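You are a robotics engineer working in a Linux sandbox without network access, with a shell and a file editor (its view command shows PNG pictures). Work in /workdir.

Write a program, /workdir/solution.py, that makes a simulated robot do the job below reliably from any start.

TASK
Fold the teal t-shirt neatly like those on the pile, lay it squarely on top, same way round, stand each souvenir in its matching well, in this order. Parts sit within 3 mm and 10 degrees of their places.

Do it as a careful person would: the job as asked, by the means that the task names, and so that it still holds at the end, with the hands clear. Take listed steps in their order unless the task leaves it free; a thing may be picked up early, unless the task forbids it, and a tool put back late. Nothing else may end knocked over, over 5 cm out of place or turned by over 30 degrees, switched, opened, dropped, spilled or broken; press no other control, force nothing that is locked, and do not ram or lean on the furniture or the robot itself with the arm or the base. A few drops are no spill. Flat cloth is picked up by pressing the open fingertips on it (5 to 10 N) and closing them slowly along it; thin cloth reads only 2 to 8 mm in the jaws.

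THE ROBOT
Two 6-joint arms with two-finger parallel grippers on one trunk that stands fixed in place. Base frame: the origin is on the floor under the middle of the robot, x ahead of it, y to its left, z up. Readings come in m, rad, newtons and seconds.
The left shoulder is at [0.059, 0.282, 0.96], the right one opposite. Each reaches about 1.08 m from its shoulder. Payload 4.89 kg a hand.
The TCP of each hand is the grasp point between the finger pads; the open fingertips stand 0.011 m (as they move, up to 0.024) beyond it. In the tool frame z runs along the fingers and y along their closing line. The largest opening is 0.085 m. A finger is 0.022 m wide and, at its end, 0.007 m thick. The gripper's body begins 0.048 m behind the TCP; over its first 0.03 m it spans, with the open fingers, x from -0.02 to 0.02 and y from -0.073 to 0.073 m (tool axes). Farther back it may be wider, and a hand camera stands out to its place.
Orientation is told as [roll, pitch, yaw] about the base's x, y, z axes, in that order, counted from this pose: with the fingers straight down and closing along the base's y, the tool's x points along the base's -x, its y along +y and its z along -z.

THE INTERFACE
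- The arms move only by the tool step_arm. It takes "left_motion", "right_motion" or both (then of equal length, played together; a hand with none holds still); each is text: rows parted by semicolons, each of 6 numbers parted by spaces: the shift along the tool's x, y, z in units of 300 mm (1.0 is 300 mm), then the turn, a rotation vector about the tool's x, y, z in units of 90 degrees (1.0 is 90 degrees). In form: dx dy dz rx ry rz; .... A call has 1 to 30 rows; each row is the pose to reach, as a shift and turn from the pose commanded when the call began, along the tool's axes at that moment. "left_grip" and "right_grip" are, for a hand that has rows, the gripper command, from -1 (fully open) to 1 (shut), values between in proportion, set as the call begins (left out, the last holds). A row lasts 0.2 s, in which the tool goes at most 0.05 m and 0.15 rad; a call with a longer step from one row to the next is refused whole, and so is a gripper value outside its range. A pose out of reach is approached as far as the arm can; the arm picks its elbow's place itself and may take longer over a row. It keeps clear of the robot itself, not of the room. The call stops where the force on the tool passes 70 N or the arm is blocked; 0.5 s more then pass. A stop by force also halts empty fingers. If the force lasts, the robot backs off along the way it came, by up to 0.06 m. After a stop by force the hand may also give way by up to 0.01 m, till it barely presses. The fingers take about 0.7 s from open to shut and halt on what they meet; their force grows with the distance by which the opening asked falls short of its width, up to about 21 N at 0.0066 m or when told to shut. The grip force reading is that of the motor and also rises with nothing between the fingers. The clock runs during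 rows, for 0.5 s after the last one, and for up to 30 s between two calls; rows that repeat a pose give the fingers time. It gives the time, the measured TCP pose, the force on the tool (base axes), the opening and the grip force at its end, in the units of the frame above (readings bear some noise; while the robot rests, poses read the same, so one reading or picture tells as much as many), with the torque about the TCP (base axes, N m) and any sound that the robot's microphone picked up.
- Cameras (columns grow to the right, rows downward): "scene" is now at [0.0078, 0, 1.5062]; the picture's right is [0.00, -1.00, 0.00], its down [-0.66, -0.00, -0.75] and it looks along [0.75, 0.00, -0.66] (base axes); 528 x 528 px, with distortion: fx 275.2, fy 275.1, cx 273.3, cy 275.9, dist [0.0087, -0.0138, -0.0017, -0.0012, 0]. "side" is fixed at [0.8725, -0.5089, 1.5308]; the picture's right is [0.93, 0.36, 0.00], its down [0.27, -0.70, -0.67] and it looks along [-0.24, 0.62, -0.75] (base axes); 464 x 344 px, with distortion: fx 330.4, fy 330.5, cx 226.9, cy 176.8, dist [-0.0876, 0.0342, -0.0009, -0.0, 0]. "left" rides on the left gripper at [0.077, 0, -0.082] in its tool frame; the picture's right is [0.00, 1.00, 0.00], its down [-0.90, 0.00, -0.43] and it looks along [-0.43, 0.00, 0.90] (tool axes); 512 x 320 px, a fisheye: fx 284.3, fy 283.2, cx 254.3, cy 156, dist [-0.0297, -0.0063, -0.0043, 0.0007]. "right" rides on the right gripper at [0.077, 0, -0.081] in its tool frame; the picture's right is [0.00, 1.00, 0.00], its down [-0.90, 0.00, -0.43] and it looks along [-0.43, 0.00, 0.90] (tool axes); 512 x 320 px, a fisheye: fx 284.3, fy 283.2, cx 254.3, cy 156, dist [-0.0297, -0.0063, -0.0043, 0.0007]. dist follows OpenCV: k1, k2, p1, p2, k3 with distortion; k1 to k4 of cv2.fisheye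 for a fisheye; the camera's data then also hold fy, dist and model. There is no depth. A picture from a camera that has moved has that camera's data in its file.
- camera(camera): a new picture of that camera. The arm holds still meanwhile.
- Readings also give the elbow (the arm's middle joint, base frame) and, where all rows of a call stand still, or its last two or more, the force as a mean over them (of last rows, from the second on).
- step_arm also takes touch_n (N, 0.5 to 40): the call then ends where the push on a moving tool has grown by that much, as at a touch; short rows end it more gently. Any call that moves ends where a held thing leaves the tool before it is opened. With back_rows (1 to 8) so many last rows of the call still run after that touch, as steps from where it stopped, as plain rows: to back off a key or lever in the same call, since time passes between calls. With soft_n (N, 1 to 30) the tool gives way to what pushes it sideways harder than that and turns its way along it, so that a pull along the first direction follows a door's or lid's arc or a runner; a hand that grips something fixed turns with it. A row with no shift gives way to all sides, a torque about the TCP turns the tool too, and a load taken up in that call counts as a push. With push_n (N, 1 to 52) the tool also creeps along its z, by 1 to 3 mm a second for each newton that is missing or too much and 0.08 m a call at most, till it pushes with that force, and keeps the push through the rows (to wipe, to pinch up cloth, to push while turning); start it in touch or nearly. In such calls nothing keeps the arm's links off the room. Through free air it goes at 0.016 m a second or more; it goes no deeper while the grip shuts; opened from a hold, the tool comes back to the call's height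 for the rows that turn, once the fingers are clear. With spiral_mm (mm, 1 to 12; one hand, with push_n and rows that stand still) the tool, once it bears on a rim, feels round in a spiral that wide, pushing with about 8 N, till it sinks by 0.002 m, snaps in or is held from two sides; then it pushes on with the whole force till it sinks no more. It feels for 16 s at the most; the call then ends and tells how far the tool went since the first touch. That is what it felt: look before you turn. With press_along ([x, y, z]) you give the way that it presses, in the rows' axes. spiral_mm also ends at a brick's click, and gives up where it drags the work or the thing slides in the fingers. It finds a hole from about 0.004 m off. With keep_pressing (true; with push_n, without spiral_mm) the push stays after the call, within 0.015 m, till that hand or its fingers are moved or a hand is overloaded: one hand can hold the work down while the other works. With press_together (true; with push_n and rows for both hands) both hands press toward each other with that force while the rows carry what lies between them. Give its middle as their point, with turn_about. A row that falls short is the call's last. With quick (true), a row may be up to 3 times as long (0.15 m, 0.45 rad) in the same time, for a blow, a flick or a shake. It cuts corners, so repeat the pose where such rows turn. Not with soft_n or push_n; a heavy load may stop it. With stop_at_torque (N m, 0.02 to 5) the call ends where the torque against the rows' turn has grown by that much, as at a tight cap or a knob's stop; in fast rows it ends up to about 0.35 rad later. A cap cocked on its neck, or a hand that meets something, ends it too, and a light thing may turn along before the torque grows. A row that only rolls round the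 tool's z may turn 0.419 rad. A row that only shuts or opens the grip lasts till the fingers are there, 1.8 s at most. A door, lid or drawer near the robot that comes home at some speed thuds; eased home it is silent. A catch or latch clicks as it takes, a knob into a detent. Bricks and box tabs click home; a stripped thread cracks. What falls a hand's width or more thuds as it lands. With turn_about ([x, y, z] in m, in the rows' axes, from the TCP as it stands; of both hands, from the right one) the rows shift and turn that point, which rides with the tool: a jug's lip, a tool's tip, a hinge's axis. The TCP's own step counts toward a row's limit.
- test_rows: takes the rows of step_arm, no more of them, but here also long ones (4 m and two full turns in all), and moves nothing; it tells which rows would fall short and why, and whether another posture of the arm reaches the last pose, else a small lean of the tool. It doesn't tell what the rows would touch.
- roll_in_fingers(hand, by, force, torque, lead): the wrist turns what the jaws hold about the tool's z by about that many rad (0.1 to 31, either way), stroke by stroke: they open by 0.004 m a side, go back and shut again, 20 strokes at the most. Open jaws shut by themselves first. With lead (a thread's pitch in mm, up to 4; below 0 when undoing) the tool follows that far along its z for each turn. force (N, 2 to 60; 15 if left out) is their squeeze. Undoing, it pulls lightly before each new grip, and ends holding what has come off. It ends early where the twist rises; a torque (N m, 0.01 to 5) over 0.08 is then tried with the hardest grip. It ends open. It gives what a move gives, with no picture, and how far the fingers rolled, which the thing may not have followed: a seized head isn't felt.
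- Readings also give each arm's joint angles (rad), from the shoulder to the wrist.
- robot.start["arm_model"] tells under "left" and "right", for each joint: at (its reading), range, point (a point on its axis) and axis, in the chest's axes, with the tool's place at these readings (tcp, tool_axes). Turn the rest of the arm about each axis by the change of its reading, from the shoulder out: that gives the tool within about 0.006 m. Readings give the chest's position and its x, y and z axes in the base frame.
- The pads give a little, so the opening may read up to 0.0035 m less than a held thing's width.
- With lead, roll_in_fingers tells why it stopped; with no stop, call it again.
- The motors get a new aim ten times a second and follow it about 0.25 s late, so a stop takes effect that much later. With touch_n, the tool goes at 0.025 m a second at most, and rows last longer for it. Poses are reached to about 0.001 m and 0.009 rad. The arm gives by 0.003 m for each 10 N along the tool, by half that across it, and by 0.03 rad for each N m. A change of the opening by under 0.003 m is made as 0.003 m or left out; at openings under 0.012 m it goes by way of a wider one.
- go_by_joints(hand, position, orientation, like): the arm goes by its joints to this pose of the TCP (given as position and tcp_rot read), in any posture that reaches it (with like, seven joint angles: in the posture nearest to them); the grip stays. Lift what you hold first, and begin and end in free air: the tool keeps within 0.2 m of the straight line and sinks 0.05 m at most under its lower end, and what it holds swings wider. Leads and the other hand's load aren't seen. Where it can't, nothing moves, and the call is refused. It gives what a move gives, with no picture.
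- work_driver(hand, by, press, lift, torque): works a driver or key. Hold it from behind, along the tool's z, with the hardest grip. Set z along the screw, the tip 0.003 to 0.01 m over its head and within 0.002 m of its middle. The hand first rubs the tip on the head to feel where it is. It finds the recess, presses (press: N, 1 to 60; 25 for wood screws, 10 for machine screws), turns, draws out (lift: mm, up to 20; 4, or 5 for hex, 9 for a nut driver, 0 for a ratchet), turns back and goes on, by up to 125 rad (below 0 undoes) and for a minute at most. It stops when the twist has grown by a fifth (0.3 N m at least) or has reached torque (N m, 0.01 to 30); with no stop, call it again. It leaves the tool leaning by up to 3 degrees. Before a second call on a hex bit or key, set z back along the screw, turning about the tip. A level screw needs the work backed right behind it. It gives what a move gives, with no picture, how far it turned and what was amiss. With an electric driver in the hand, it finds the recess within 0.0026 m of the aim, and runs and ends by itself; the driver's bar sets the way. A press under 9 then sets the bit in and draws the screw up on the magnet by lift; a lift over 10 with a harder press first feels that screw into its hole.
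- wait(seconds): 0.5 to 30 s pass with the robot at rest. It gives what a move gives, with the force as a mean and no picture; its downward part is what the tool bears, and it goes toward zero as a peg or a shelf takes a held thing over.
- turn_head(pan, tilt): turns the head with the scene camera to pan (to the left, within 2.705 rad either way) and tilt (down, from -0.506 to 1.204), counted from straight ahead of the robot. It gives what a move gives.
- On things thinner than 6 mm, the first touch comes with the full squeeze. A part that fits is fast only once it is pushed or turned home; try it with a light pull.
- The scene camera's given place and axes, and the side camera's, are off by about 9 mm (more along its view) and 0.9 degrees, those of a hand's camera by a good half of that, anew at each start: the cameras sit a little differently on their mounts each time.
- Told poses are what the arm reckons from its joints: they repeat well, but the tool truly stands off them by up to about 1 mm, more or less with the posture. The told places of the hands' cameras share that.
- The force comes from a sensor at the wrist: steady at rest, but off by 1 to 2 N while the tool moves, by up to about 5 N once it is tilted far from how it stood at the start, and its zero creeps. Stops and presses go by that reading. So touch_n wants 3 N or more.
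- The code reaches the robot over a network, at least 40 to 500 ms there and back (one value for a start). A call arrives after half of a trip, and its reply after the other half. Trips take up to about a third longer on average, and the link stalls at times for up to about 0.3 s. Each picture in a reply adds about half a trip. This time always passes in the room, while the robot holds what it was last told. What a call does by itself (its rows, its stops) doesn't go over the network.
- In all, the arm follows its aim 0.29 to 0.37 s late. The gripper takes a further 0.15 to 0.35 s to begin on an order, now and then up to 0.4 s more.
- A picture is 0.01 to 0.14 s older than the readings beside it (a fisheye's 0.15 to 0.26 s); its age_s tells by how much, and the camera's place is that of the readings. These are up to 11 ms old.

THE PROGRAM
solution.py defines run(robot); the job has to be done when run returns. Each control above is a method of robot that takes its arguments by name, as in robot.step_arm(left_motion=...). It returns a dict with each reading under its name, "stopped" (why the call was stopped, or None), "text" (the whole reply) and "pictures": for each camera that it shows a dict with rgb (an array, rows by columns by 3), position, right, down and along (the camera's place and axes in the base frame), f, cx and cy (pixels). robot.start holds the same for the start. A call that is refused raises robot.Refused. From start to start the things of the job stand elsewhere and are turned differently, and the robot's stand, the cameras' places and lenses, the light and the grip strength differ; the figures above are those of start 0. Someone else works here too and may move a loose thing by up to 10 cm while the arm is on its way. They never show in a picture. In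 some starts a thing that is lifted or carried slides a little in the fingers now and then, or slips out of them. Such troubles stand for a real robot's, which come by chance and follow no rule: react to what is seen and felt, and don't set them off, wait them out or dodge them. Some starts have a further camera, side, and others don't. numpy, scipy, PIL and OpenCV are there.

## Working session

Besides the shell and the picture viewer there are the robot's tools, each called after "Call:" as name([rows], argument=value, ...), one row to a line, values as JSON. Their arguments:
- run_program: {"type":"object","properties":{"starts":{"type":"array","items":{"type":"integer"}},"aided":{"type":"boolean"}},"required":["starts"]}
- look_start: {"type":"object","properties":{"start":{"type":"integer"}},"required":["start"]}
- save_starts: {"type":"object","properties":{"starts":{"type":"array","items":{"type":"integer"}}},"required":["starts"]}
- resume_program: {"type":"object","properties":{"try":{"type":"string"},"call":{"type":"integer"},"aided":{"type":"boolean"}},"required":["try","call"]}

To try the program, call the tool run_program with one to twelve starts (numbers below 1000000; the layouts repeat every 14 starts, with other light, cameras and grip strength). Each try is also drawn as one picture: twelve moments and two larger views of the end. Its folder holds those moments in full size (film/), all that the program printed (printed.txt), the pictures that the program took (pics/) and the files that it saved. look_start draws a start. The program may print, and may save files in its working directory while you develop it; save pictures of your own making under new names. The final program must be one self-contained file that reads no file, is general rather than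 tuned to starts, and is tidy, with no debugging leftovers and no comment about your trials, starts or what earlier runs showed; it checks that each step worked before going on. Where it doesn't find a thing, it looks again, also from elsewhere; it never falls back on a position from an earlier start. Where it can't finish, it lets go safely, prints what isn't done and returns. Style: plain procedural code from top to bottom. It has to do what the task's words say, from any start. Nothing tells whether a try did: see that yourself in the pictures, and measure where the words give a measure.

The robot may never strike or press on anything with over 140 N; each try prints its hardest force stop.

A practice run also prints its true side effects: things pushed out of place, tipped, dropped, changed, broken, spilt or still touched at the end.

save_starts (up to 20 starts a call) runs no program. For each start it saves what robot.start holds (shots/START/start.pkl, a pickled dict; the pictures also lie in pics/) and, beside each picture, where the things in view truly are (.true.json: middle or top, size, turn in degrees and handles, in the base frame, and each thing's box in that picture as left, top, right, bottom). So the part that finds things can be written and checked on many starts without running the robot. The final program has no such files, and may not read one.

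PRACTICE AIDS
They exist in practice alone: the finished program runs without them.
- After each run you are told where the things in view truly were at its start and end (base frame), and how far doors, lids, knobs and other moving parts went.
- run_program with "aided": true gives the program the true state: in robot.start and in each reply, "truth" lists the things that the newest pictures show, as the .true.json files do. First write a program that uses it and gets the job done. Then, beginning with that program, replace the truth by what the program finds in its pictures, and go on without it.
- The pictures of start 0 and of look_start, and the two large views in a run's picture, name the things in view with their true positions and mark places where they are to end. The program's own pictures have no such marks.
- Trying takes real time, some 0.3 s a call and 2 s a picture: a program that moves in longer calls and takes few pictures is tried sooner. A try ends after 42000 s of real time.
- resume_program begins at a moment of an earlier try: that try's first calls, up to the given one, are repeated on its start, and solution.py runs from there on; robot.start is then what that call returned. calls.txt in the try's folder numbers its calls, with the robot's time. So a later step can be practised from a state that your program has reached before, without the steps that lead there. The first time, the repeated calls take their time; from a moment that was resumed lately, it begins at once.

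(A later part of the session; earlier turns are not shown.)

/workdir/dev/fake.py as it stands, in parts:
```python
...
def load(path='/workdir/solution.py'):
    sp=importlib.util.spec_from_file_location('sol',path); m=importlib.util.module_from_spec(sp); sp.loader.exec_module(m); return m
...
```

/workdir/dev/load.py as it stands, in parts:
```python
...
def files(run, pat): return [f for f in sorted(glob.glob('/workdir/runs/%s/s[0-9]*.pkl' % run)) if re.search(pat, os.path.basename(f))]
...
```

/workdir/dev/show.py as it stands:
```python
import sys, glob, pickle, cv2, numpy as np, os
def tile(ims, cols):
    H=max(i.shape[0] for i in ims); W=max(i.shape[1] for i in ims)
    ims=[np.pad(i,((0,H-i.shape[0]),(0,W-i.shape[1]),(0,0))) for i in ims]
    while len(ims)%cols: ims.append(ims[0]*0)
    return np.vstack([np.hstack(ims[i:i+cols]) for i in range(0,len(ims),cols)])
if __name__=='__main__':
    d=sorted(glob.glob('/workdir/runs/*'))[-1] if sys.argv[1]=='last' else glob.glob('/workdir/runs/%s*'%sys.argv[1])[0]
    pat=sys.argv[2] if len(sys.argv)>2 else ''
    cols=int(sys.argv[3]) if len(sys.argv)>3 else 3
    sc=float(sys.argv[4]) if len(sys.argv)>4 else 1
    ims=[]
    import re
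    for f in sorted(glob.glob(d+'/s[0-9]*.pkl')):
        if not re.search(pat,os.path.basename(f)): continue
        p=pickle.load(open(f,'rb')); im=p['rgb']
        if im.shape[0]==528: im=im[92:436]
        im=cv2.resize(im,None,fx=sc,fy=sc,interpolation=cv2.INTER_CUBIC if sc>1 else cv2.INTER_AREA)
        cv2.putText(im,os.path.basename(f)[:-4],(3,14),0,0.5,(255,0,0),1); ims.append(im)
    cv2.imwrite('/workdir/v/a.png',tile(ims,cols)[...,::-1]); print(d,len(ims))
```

```bash
cd /workdir; cat dev/load.py dev/looks.py dev/first.py; ls runs/014_start2 | head -150 | tr '\n' ' '
```

```text
"""exec the src sections into one namespace for offline tests"""
import glob, pickle, os, sys, json, re, time
sys.path.insert(0, '/workdir/dev')
from show import tile
for f in sorted(glob.glob('/workdir/src/[a-y]_*.py')): exec(compile(open(f).read(), f, 'exec'))
def log(*a): pass
def reset(): state.update(mount={}, table_colour={}, seated=[], due=[], heap=[])
def tool_of(st, h):
    r, p, y = st[h + '_tcp_rot']; return np.array(st[h + '_position']), down(y, -p, r)
def pic(f):
    p = pickle.load(open(f, 'rb')); cam = f[:-4].split('_')[-1]
    q = prepared(cam, dict(p), tool_of(p['state'], cam) if cam in HANDS else None); q['cam'] = cam; q['file'] = f
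    q['T'] = {t['name'].split()[-1] if 'folded' not in t['name'] else 'pile': t for t in (p.get('truth') or [])[::-1]}
    return q
def files(run, pat): return [f for f in sorted(glob.glob('/workdir/runs/%s/s[0-9]*.pkl' % run)) if re.search(pat, os.path.basename(f))]
def save(ims, cols): cv2.imwrite('/workdir/v/a.png', tile(ims, cols)[..., ::-1])
np.set_printoptions(precision=4, suppress=True, linewidth=170)
reset()
def fused(ps, box, step=0.002, z=TABLE + 0.003):
    """colour top view from the best picture per place; x up, y left"""
    best = out = None
    for p in ps:
        ch = [top_view(p, p['rgb'][..., c], box, step, z) for c in range(3)]; places = ch[0][1]
        im = np.stack([c[0] for c in ch], -1)
        w = top_view(p, ~own_fingers(p) * 1.0, box, step, z)[0] ** 4 / np.linalg.norm(places - p['position'], axis=-1)
        if best is None: best, out = w, im
        else: out = np.where((w > best)[..., None], im, out); best = np.maximum(best, w)
    return np.ascontiguousarray(np.clip(out[::-1, ::-1] * 1.15, 0, 255).astype(np.uint8))
def px(p, box, step=0.002): return int((box[3] - p[1]) / step), int((box[1] - p[0]) / step)
def looks(run, pat):
    """pairs of pictures taken by look_at_cloth"""
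    fs = files(run, pat + '_(left|right)'); out = []
    for a, b in zip(fs, fs[1:]):
        if a.endswith('left.pkl') and b.endswith('right.pkl') and int(os.path.basename(b)[1:4]) == int(os.path.basename(a)[1:4]) + 1:
            if pickle.load(open(a, 'rb'))['state']['left_position'][2] > 1.0: out.append((a, b))
    return out
def load_look(pair):
    reset(); ps = []
    for f in pair:
        state['mount'] = pickle.load(open(f, 'rb'))['mount']; ps.append(pic(f))
    return ps
def drawn(ps, box, step=0.002, label=''):
    im = fused(ps, box, step); T = ps[-1]['T'].get('t-shirt') or ps[0]['T'].get('t-shirt')
    if T and 'own_corners' in T:
        for i, c in enumerate(T['own_corners'] + [T['neck']]): cv2.putText(im, '0123n'[i], tuple(np.array(px(c, box, step)) + (-4, 4)), 0, 0.4, (255, 0, 255), 1)
    cv2.putText(im, label or ps[0]['file'].split('start')[-1][:-9], (3, 12), 0, 0.42, (255, 0, 0), 1)
    return im
"""looks.py RUNS PATTERN BOX STEP COLS [slice]"""
exec(open('/workdir/dev/load.py').read())
box=eval(sys.argv[3]); step=float(sys.argv[4]); ims=[]
for r in sys.argv[1].split(','):
    for d in sorted(glob.glob('/workdir/runs/'+r),key=lambda d:(d.split('_start')[0],int(d.split('start')[-1]))):
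        L=looks(os.path.basename(d),sys.argv[2])
        if len(sys.argv)>6: L=eval('L['+sys.argv[6]+']')
        for pair in L: ims.append(drawn(load_look(pair),box,step))
save(ims,int(sys.argv[5])); print(len(ims))
"""first.py RUNS 'pat1,pat2' COLS SCALE [crop] [nth]: the first picture matching each pattern per start"""
import sys,glob,pickle,re,os; sys.path.insert(0,'/workdir/dev')
import cv2,numpy as np; from show import tile
ims=[]; sc=float(sys.argv[4]); crop=eval(sys.argv[5]) if len(sys.argv)>5 else (92,436,0,528); nth=int(sys.argv[6]) if len(sys.argv)>6 else 0
for r in sys.argv[1].split(','):
  for d in sorted(glob.glob('/workdir/runs/%s'%r),key=lambda d:(d.split('_start')[0],int(d.split('start')[-1]))):
    for pat in sys.argv[2].split(','):
        fs=[f for f in sorted(glob.glob(d+'/s[0-9]*.pkl')) if re.search(pat,os.path.basename(f))]
        if len(fs)<=max(nth,0): ims.append(np.zeros((8,8,3),np.uint8)); continue
        f=fs[nth]; im=pickle.load(open(f,'rb'))['rgb']
        if im.shape[0]==528: im=im[crop[0]:crop[1],crop[2]:crop[3]]
        im=cv2.resize(im,None,fx=sc,fy=sc,interpolation=cv2.INTER_CUBIC if sc>1 else cv2.INTER_AREA)
        cv2.putText(im,d.split('start')[-1]+' '+os.path.basename(f)[1:-4],(3,12),0,0.42,(255,0,0),1); ims.append(im)
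cv2.imwrite('/workdir/v/a.png',tile(ims,int(sys.argv[3]))[...,::-1]); print(len(ims))
calls.txt film film.png log.txt pics printed.txt s001_calib_left.pkl s002_calib_right.pkl s003_calib_scene.pkl s004_calib_left.pkl s005_calib_right.pkl s006_survey_left.pkl s007_clear_left.pkl s008_clear_left.pkl s009_clear_left.pkl s010_clear_left.pkl s011_clear_left.pkl s012_clear_left.pkl s013_clear_left.pkl s014_clear_left.pkl s015_clear_left.pkl s016_clear_left.pkl s017_clear_left.pkl s018_clear_left.pkl s019_rope_left.pkl s020_rope_right.pkl s021_rope_right.pkl s022_rope-hang_scene.pkl s023_rope-hang_side.pkl s024_rope_left.pkl s025_rope_right.pkl s026_rope-rope_scene.pkl s027_rope-rope_side.pkl s028_rope_left.pkl s029_rope_right.pkl s030_rope-taut_scene.pkl s031_rope-taut_side.pkl s032_spread_left.pkl s033_spread_right.pkl s034_spread-spread_scene.pkl s035_spread-spread_side.pkl s036_hem_left.pkl s037_hem_right.pkl s038_hem-taut_scene.pkl s039_hem-taut_side.pkl s040_hem_scene.pkl s041_foldhem-laid_scene.pkl s042_foldhem-laid_side.pkl s043_sides_left.pkl s044_sides_right.pkl s045_sides-sides_scene.pkl s046_sides-sides_side.pkl s047_sides-turned_scene.pkl s048_sides-turned_side.pkl s049_sides_left.pkl s050_sides_right.pkl s051_sides-sides_scene.pkl s052_sides-sides_side.pkl s053_half-halved_scene.pkl s054_half-halved_side.pkl s055_half_left.pkl s056_half_right.pkl s057_half-packet_scene.pkl s058_half-packet_side.pkl s059_fetch_right.pkl s060_fetch_right.pkl s061_lay_left.pkl s062_lay_right.pkl s063_lay_left.pkl s064_lay_right.pkl s065_lay-packet_scene.pkl s066_lay-packet_side.pkl s067_lay-over_scene.pkl s068_lay-over_side.pkl s069_lay-laying_scene.pkl s070_lay-laying_side.pkl s071_lay-lain_scene.pkl s072_lay-lain_side.pkl s073_result_left.pkl s074_result_right.pkl s075_result-result_scene.pkl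 s076_result-result_side.pkl solution.py 
```

```bash
cd /workdir; python3 dev/looks.py '014_start[3579],014_start11' 'flat|sides|half' '(0.5,1.1,-0.34,0.3)' 0.002 4
```

```text
22
```

View /workdir/v/a.png

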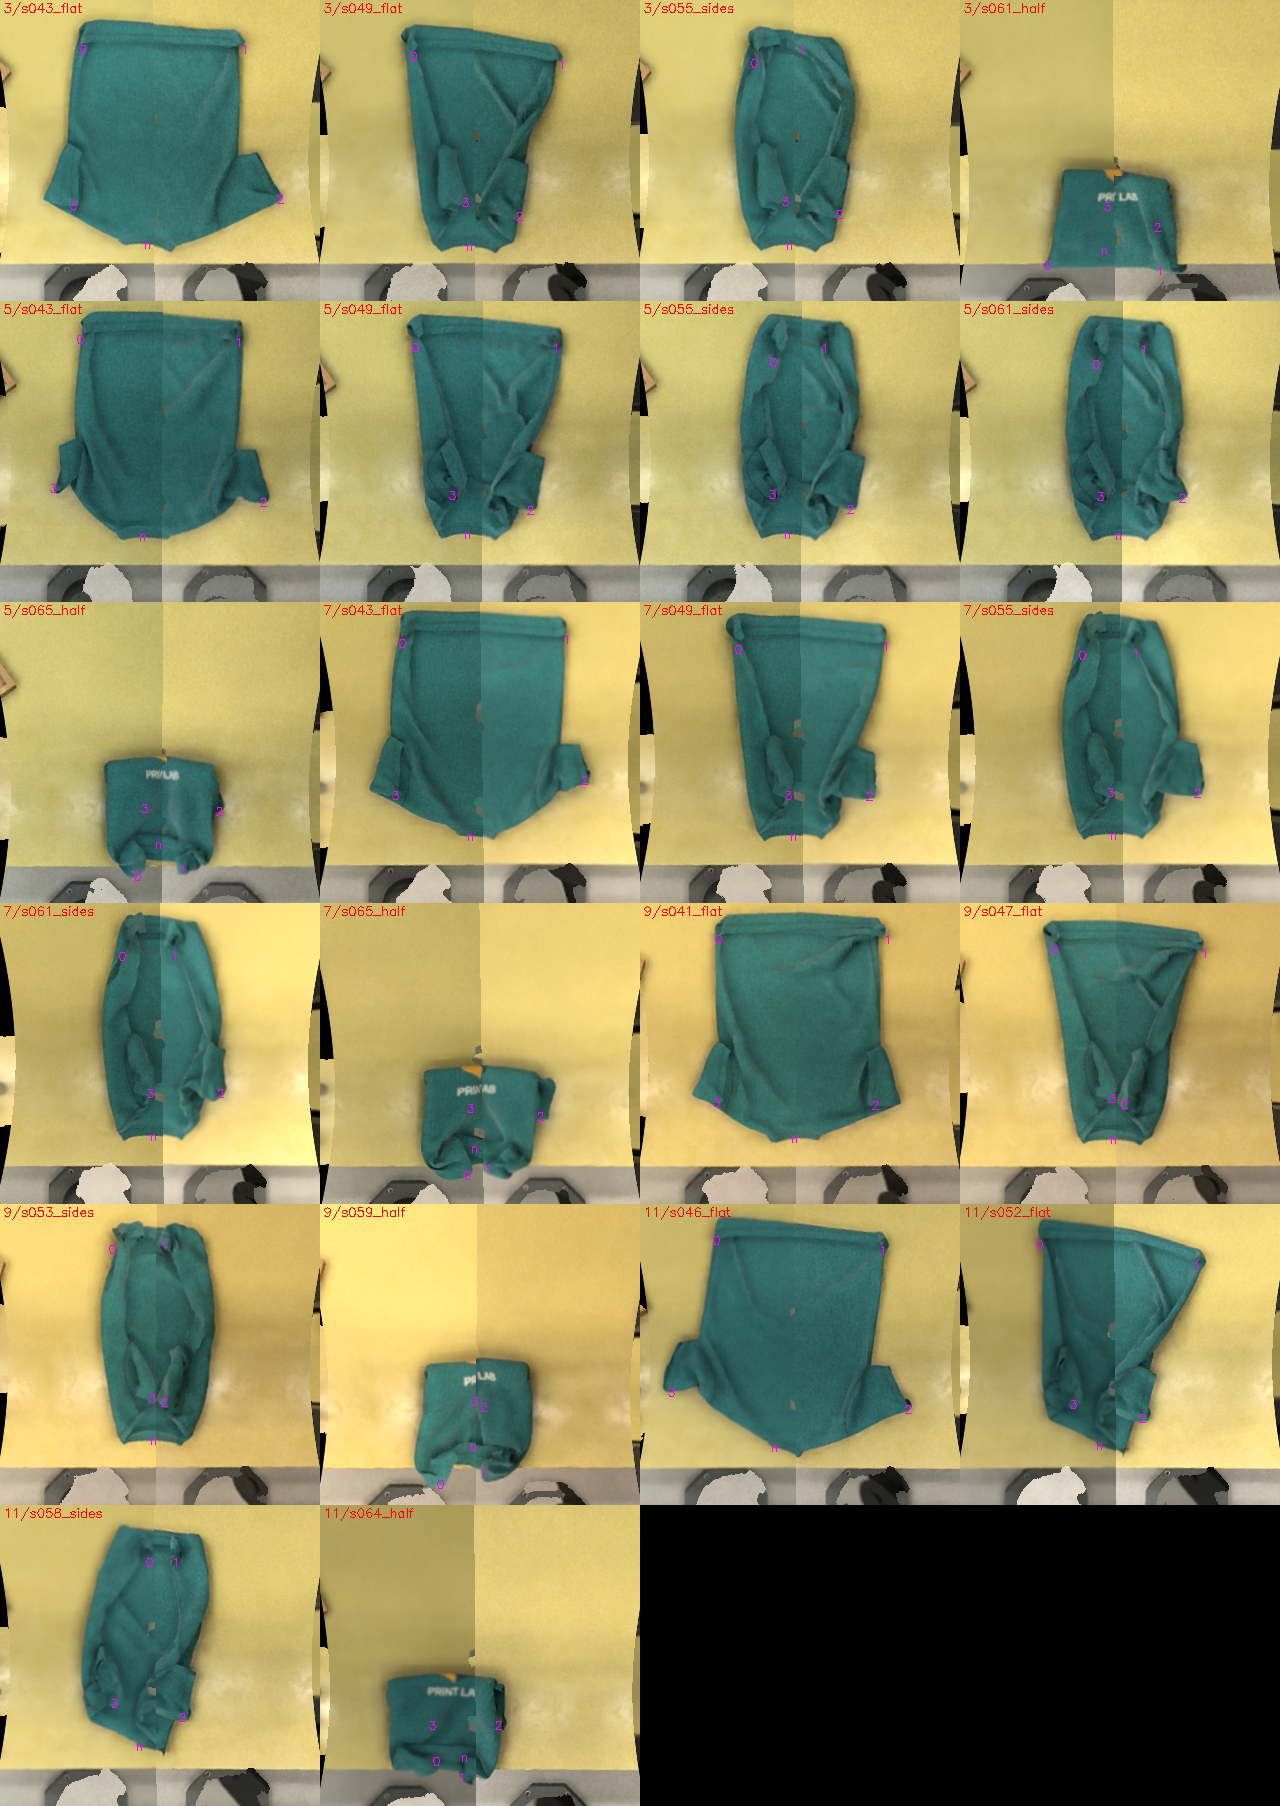

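```bash
cd /workdir; python3 dev/looks.py '014_start[02468],014_start10' 'sides|half' '(0.5,1.1,-0.34,0.3)' 0.002 4
```

```text
16
```

View /workdir/v/a.png

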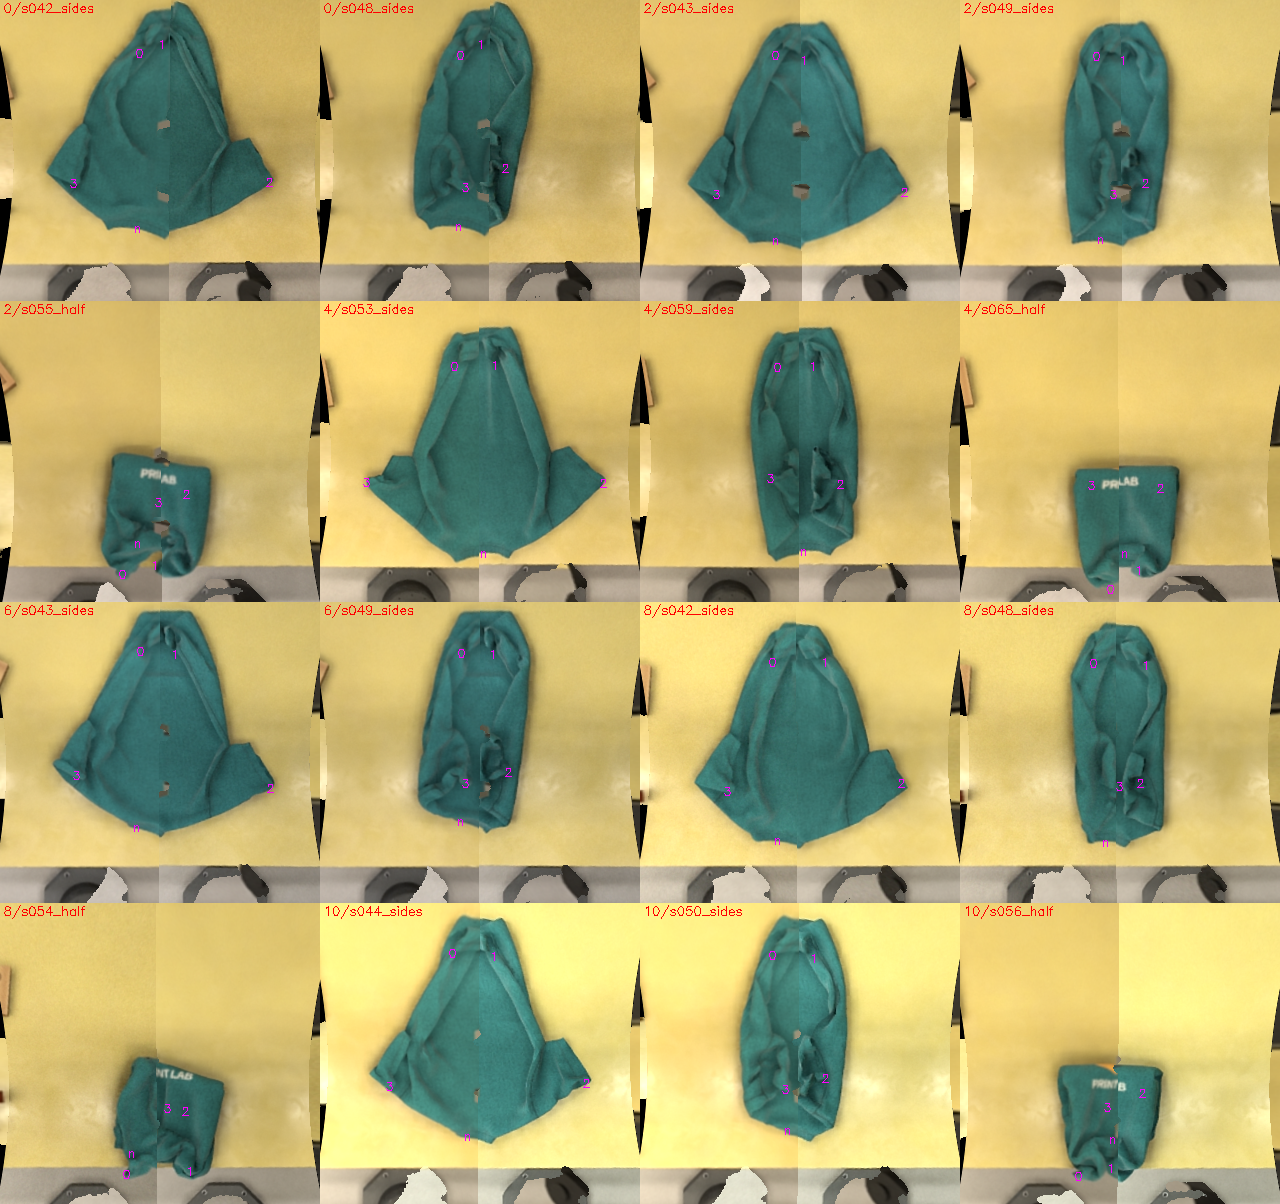

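```bash
cd /workdir; python3 dev/looks.py '014_start*' 'result' '(0.52,0.95,-0.52,-0.08)' 0.001 4
```

```text
7
```

View /workdir/v/a.png

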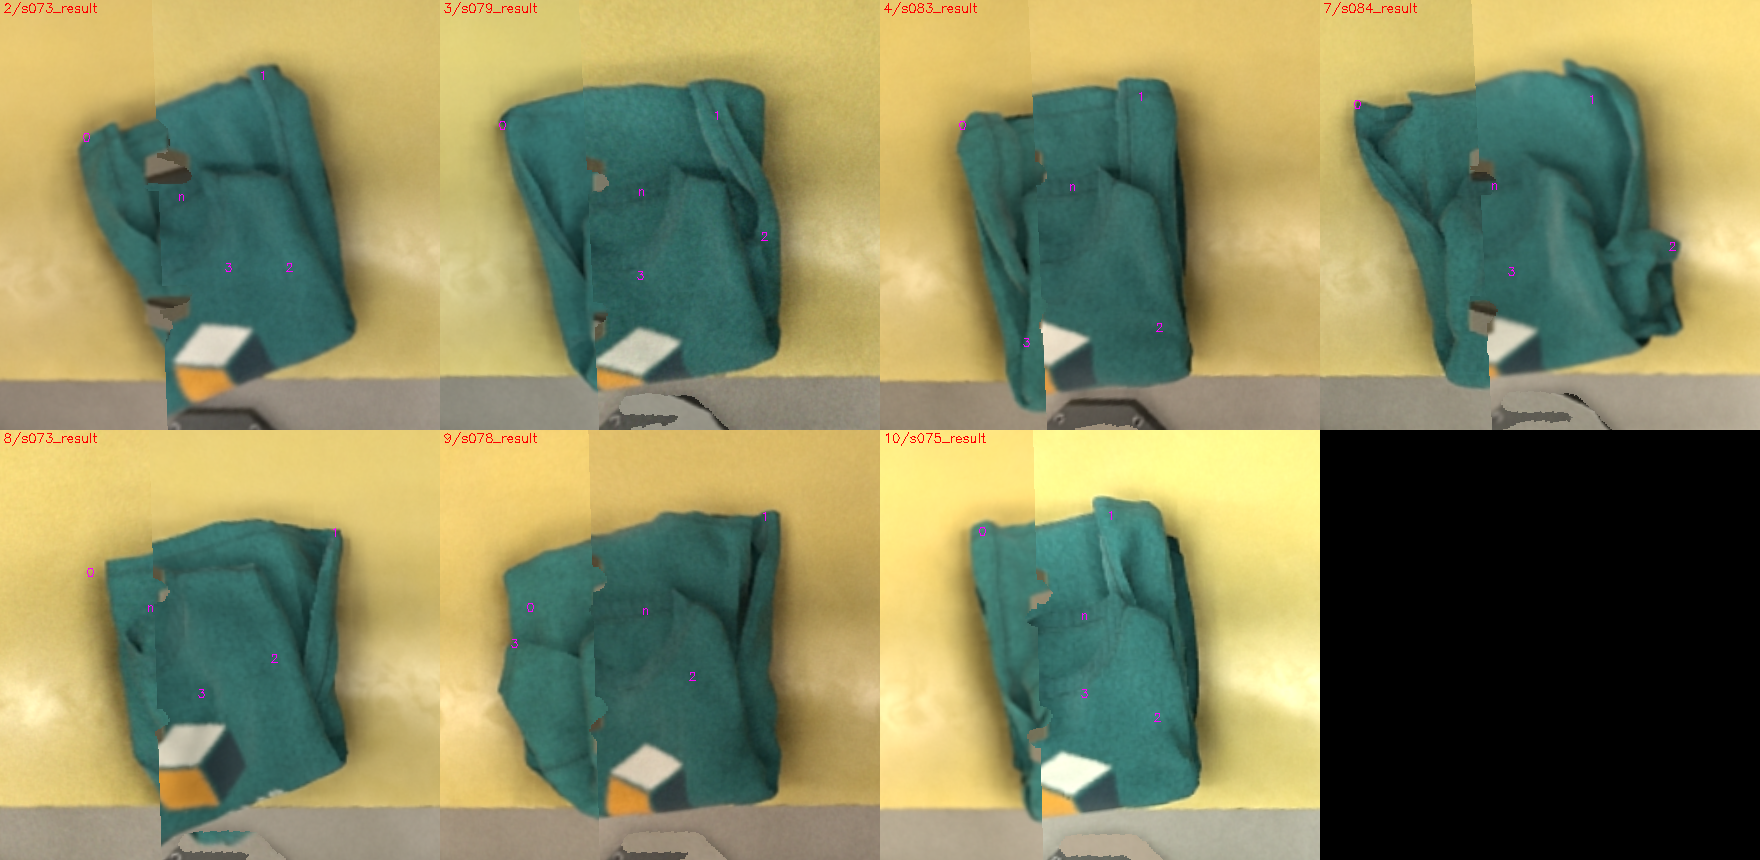

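View /workdir/runs/014_start4/film.png

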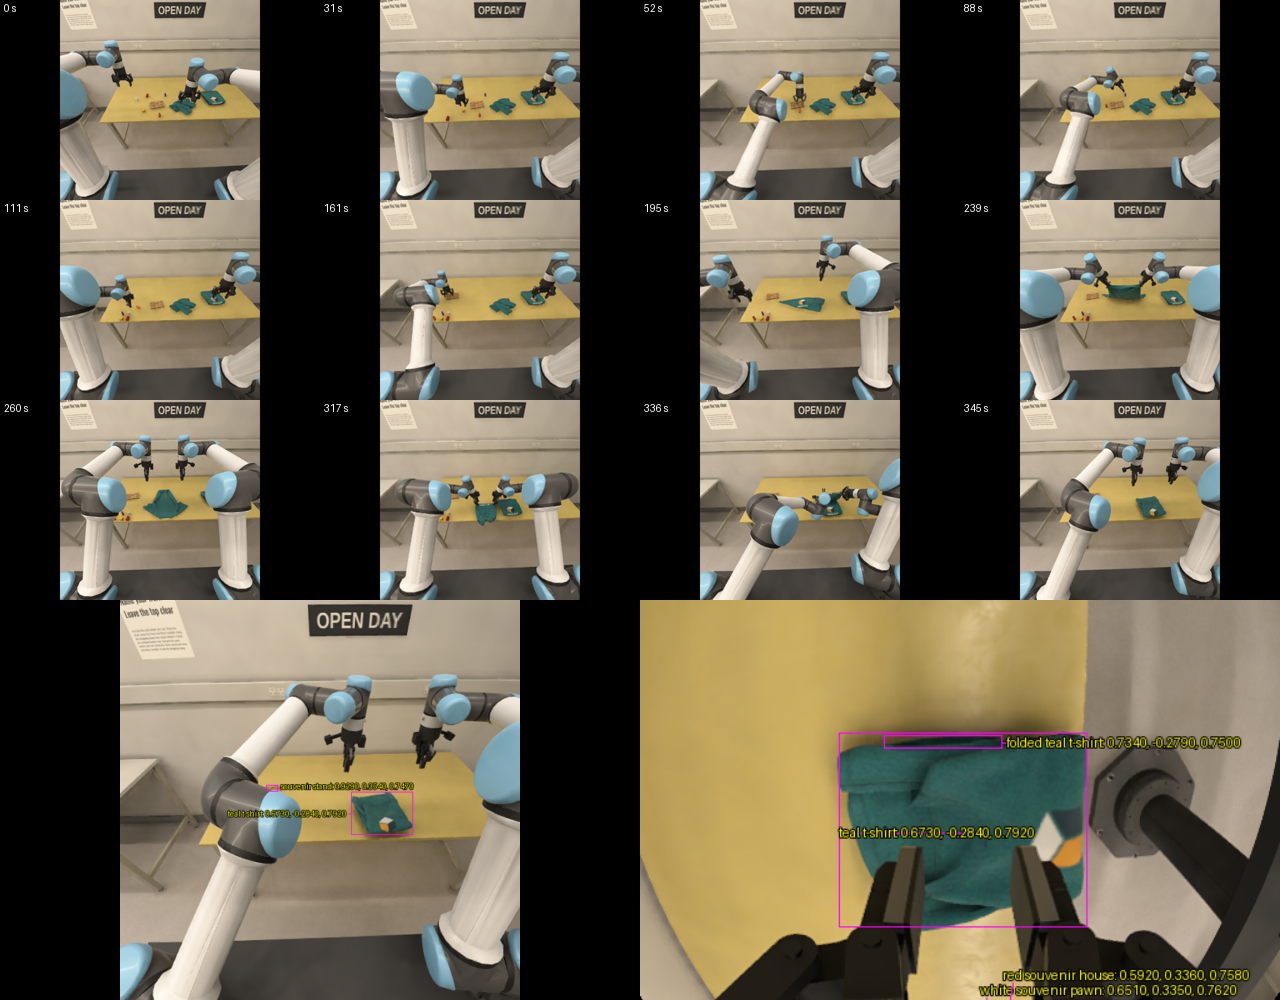

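```bash
cd /workdir; python3 - <<'E'
exec(open('/workdir/dev/load.py').read())
ims=[]
for k in (1,3,7,9):
    for pat in ('hem_left','hem_right'):
        f=files('014_start%d'%k,pat)[0]; im=pickle.load(open(f,'rb'))['rgb']; ims.append(cv2.resize(im,(448,280)))
    f=files('014_start%d'%k,'hem-taut_scene')[0]; im=pickle.load(open(f,'rb'))['rgb'][110:320,170:380]; ims.append(cv2.resize(im,(280,280),interpolation=cv2.INTER_CUBIC))
    fs=files('014_start%d'%k,'hem-taut_side')
    ims.append(cv2.resize(pickle.load(open(fs[0],'rb'))['rgb'],(378,280)) if fs else np.zeros((8,8,3),np.uint8))
rows=[np.hstack([cv2.copyMakeBorder(i,0,280-i.shape[0],0,(448,448,280,378)[j]-i.shape[1],0) for j,i in enumerate(ims[4*r:4*r+4])]) for r in range(4)]
cv2.imwrite('v/a.png',np.vstack(rows)[...,::-1])
E
for k in 0 1 2 3 4 5 6 7 8 9 10 11; do echo "== $k"; grep -E "hem\?|print|taut [0-9]|SETBACK|tips" runs/014_start$k/log.txt | grep -v before | cut -c1-70 | tr '\n' ';'; echo; done
```

```text
== 0
[166.8|791] tips 0.499;[190.5|1284] taut 0.4848 [0.0, -4.3, 0.5] [-0.4, 3.6, 0.5] 0.0044 0.00;[205.9|1653] hem? 0.3331 1.0373 0.0;[231.9|2128] taut 0.3296 [-0.4, -3.8, 2.0] [-1.3, 1.7, 0.3] 0.0044 0.0;[231.9|2167] print 0.018200000748038292;
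== 1
[201.7|909] tips 0.5217;[223.3|1337] taut 0.5227 [-1.1, -3.5, 0.1] [-0.3, 0.4, -0.5] 0.0048 0.;[237.0|1617] hem? 0.3347 1.0436 0.0;[259.1|2037] taut 0.319 [-1.8, -3.8, 0.4] [-0.4, 0.4, -0.3] 0.004 0.00;[259.1|2066] print 0.10119999945163727;
== 2
[180.1|849] tips 0.5034;[203.1|1295] taut 0.4835 [-0.7, -4.8, -0.3] [-0.6, 4.0, -0.5] 0.0041 0;[217.6|1672] hem? 0.3245 1.0221 0.0;[240.3|2079] taut 0.3146 [-0.9, -2.2, -0.1] [-1.1, 2.0, -1.1] 0.0049 0;[240.3|2108] print 0.0;
== 3
[150.0|636] tips 0.5337;[169.7|1018] taut 0.5161 [0.0, -5.2, -1.0] [0.0, 4.5, -0.3] 0.0033 0.0;[183.3|1318] hem? 0.3323 1.0371 0.0;[203.2|1706] taut 0.327 [-0.7, -2.5, -1.5] [-0.5, 3.5, 0.2] 0.0036 0.0;[203.2|1726] print 0.0;
== 4
[197.8|855] tips 0.5173;[214.4|1201] taut 0.5043 [-0.2, -1.9, -1.2] [0.5, 4.7, 0.6] 0.0042 0.0;[225.9|1450] hem? 0.3242 1.0135 0.0;[243.2|1837] taut 0.3237 [0.1, -0.5, -0.9] [0.6, 4.3, 1.3] 0.0049 0.00;[243.2|1844] print 0.0;
== 5
[149.0|687] tips 0.5259;[164.4|1033] taut 0.5164 [-0.2, -1.9, -0.2] [0.8, 3.0, -0.6] 0.0043 0.;[176.8|1330] hem? 0.3349 1.05 0.0;[197.0|1724] taut 0.3271 [-0.3, -1.2, -0.2] [0.6, 2.7, -0.3] 0.0036 0.;[197.0|1741] print 0.00019999999494757503;
== 6
[148.5|701] tips 0.5132;[165.3|1025] taut 0.4982 [-0.1, -3.0, -0.3] [1.3, 3.0, 1.8] 0.0044 0.0;[177.9|1303] hem? 0.3353 1.035 0.0;[198.3|1694] taut 0.3261 [-0.1, -2.1, 0.3] [2.0, 2.1, 2.6] 0.004 0.002;[198.3|1710] print 0.04399999976158142;
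== 7
[143.3|729] tips 0.486;[164.2|1186] taut 0.4817 [1.5, -3.1, 1.4] [-0.1, 5.5, 0.0] 0.004 0.004;[176.2|1440] hem? 0.3355 1.0246 0.0;[194.1|1823] taut 0.3324 [1.2, -2.8, 2.1] [0.2, 5.2, 0.8] 0.004 0.004;[194.1|1831] print 0.021299999207258224;
== 8
[120.9|534] tips 0.4989;[140.8|994] taut 0.4797 [0.0, -3.8, -0.8] [3.0, 2.8, -2.3] 0.0039 0.00;[154.7|1341] hem? 0.3155 1.04 0.0;[170.8|1682] taut 0.3028 [0.1, -1.3, -1.0] [3.5, 0.9, -2.5] 0.0047 0.0;[170.8|1690] print 0.020600000396370888;
== 9
[142.0|633] tips 0.5192;[165.7|1082] taut 0.4918 [1.3, -5.5, -0.3] [0.4, 5.5, 0.8] 0.0035 0.00;[178.8|1373] hem? 0.3334 1.0385 0.0;[200.1|1766] taut 0.3308 [1.2, -1.2, 0.0] [-0.1, 0.6, 0.8] 0.0035 0.00;[200.1|1787] print 0.03959999978542328;
== 10
[148.1|671] tips 0.527;[165.9|1020] taut 0.5128 [0.0, -3.3, -0.3] [-0.5, 3.2, -0.8] 0.004 0.0;[178.2|1300] hem? 0.3393 1.0329 0.0;[197.5|1697] taut 0.3321 [0.0, -2.1, 0.4] [-0.6, 2.4, -1.8] 0.004 0.00;[197.5|1708] print 0.007300000172108412;
== 11
[181.2|826] tips 0.5312;[202.4|1269] taut 0.5182 [1.3, -1.5, 1.2] [-1.6, 2.1, 1.0] 0.0035 0.00;[214.8|1517] hem? 0.3458 1.0331 0.0;[233.8|1837] taut 0.34 [1.2, -0.8, 1.6] [-1.1, 2.8, 1.4] 0.0027 0.0025;[233.8|1848] print 0.0;
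```

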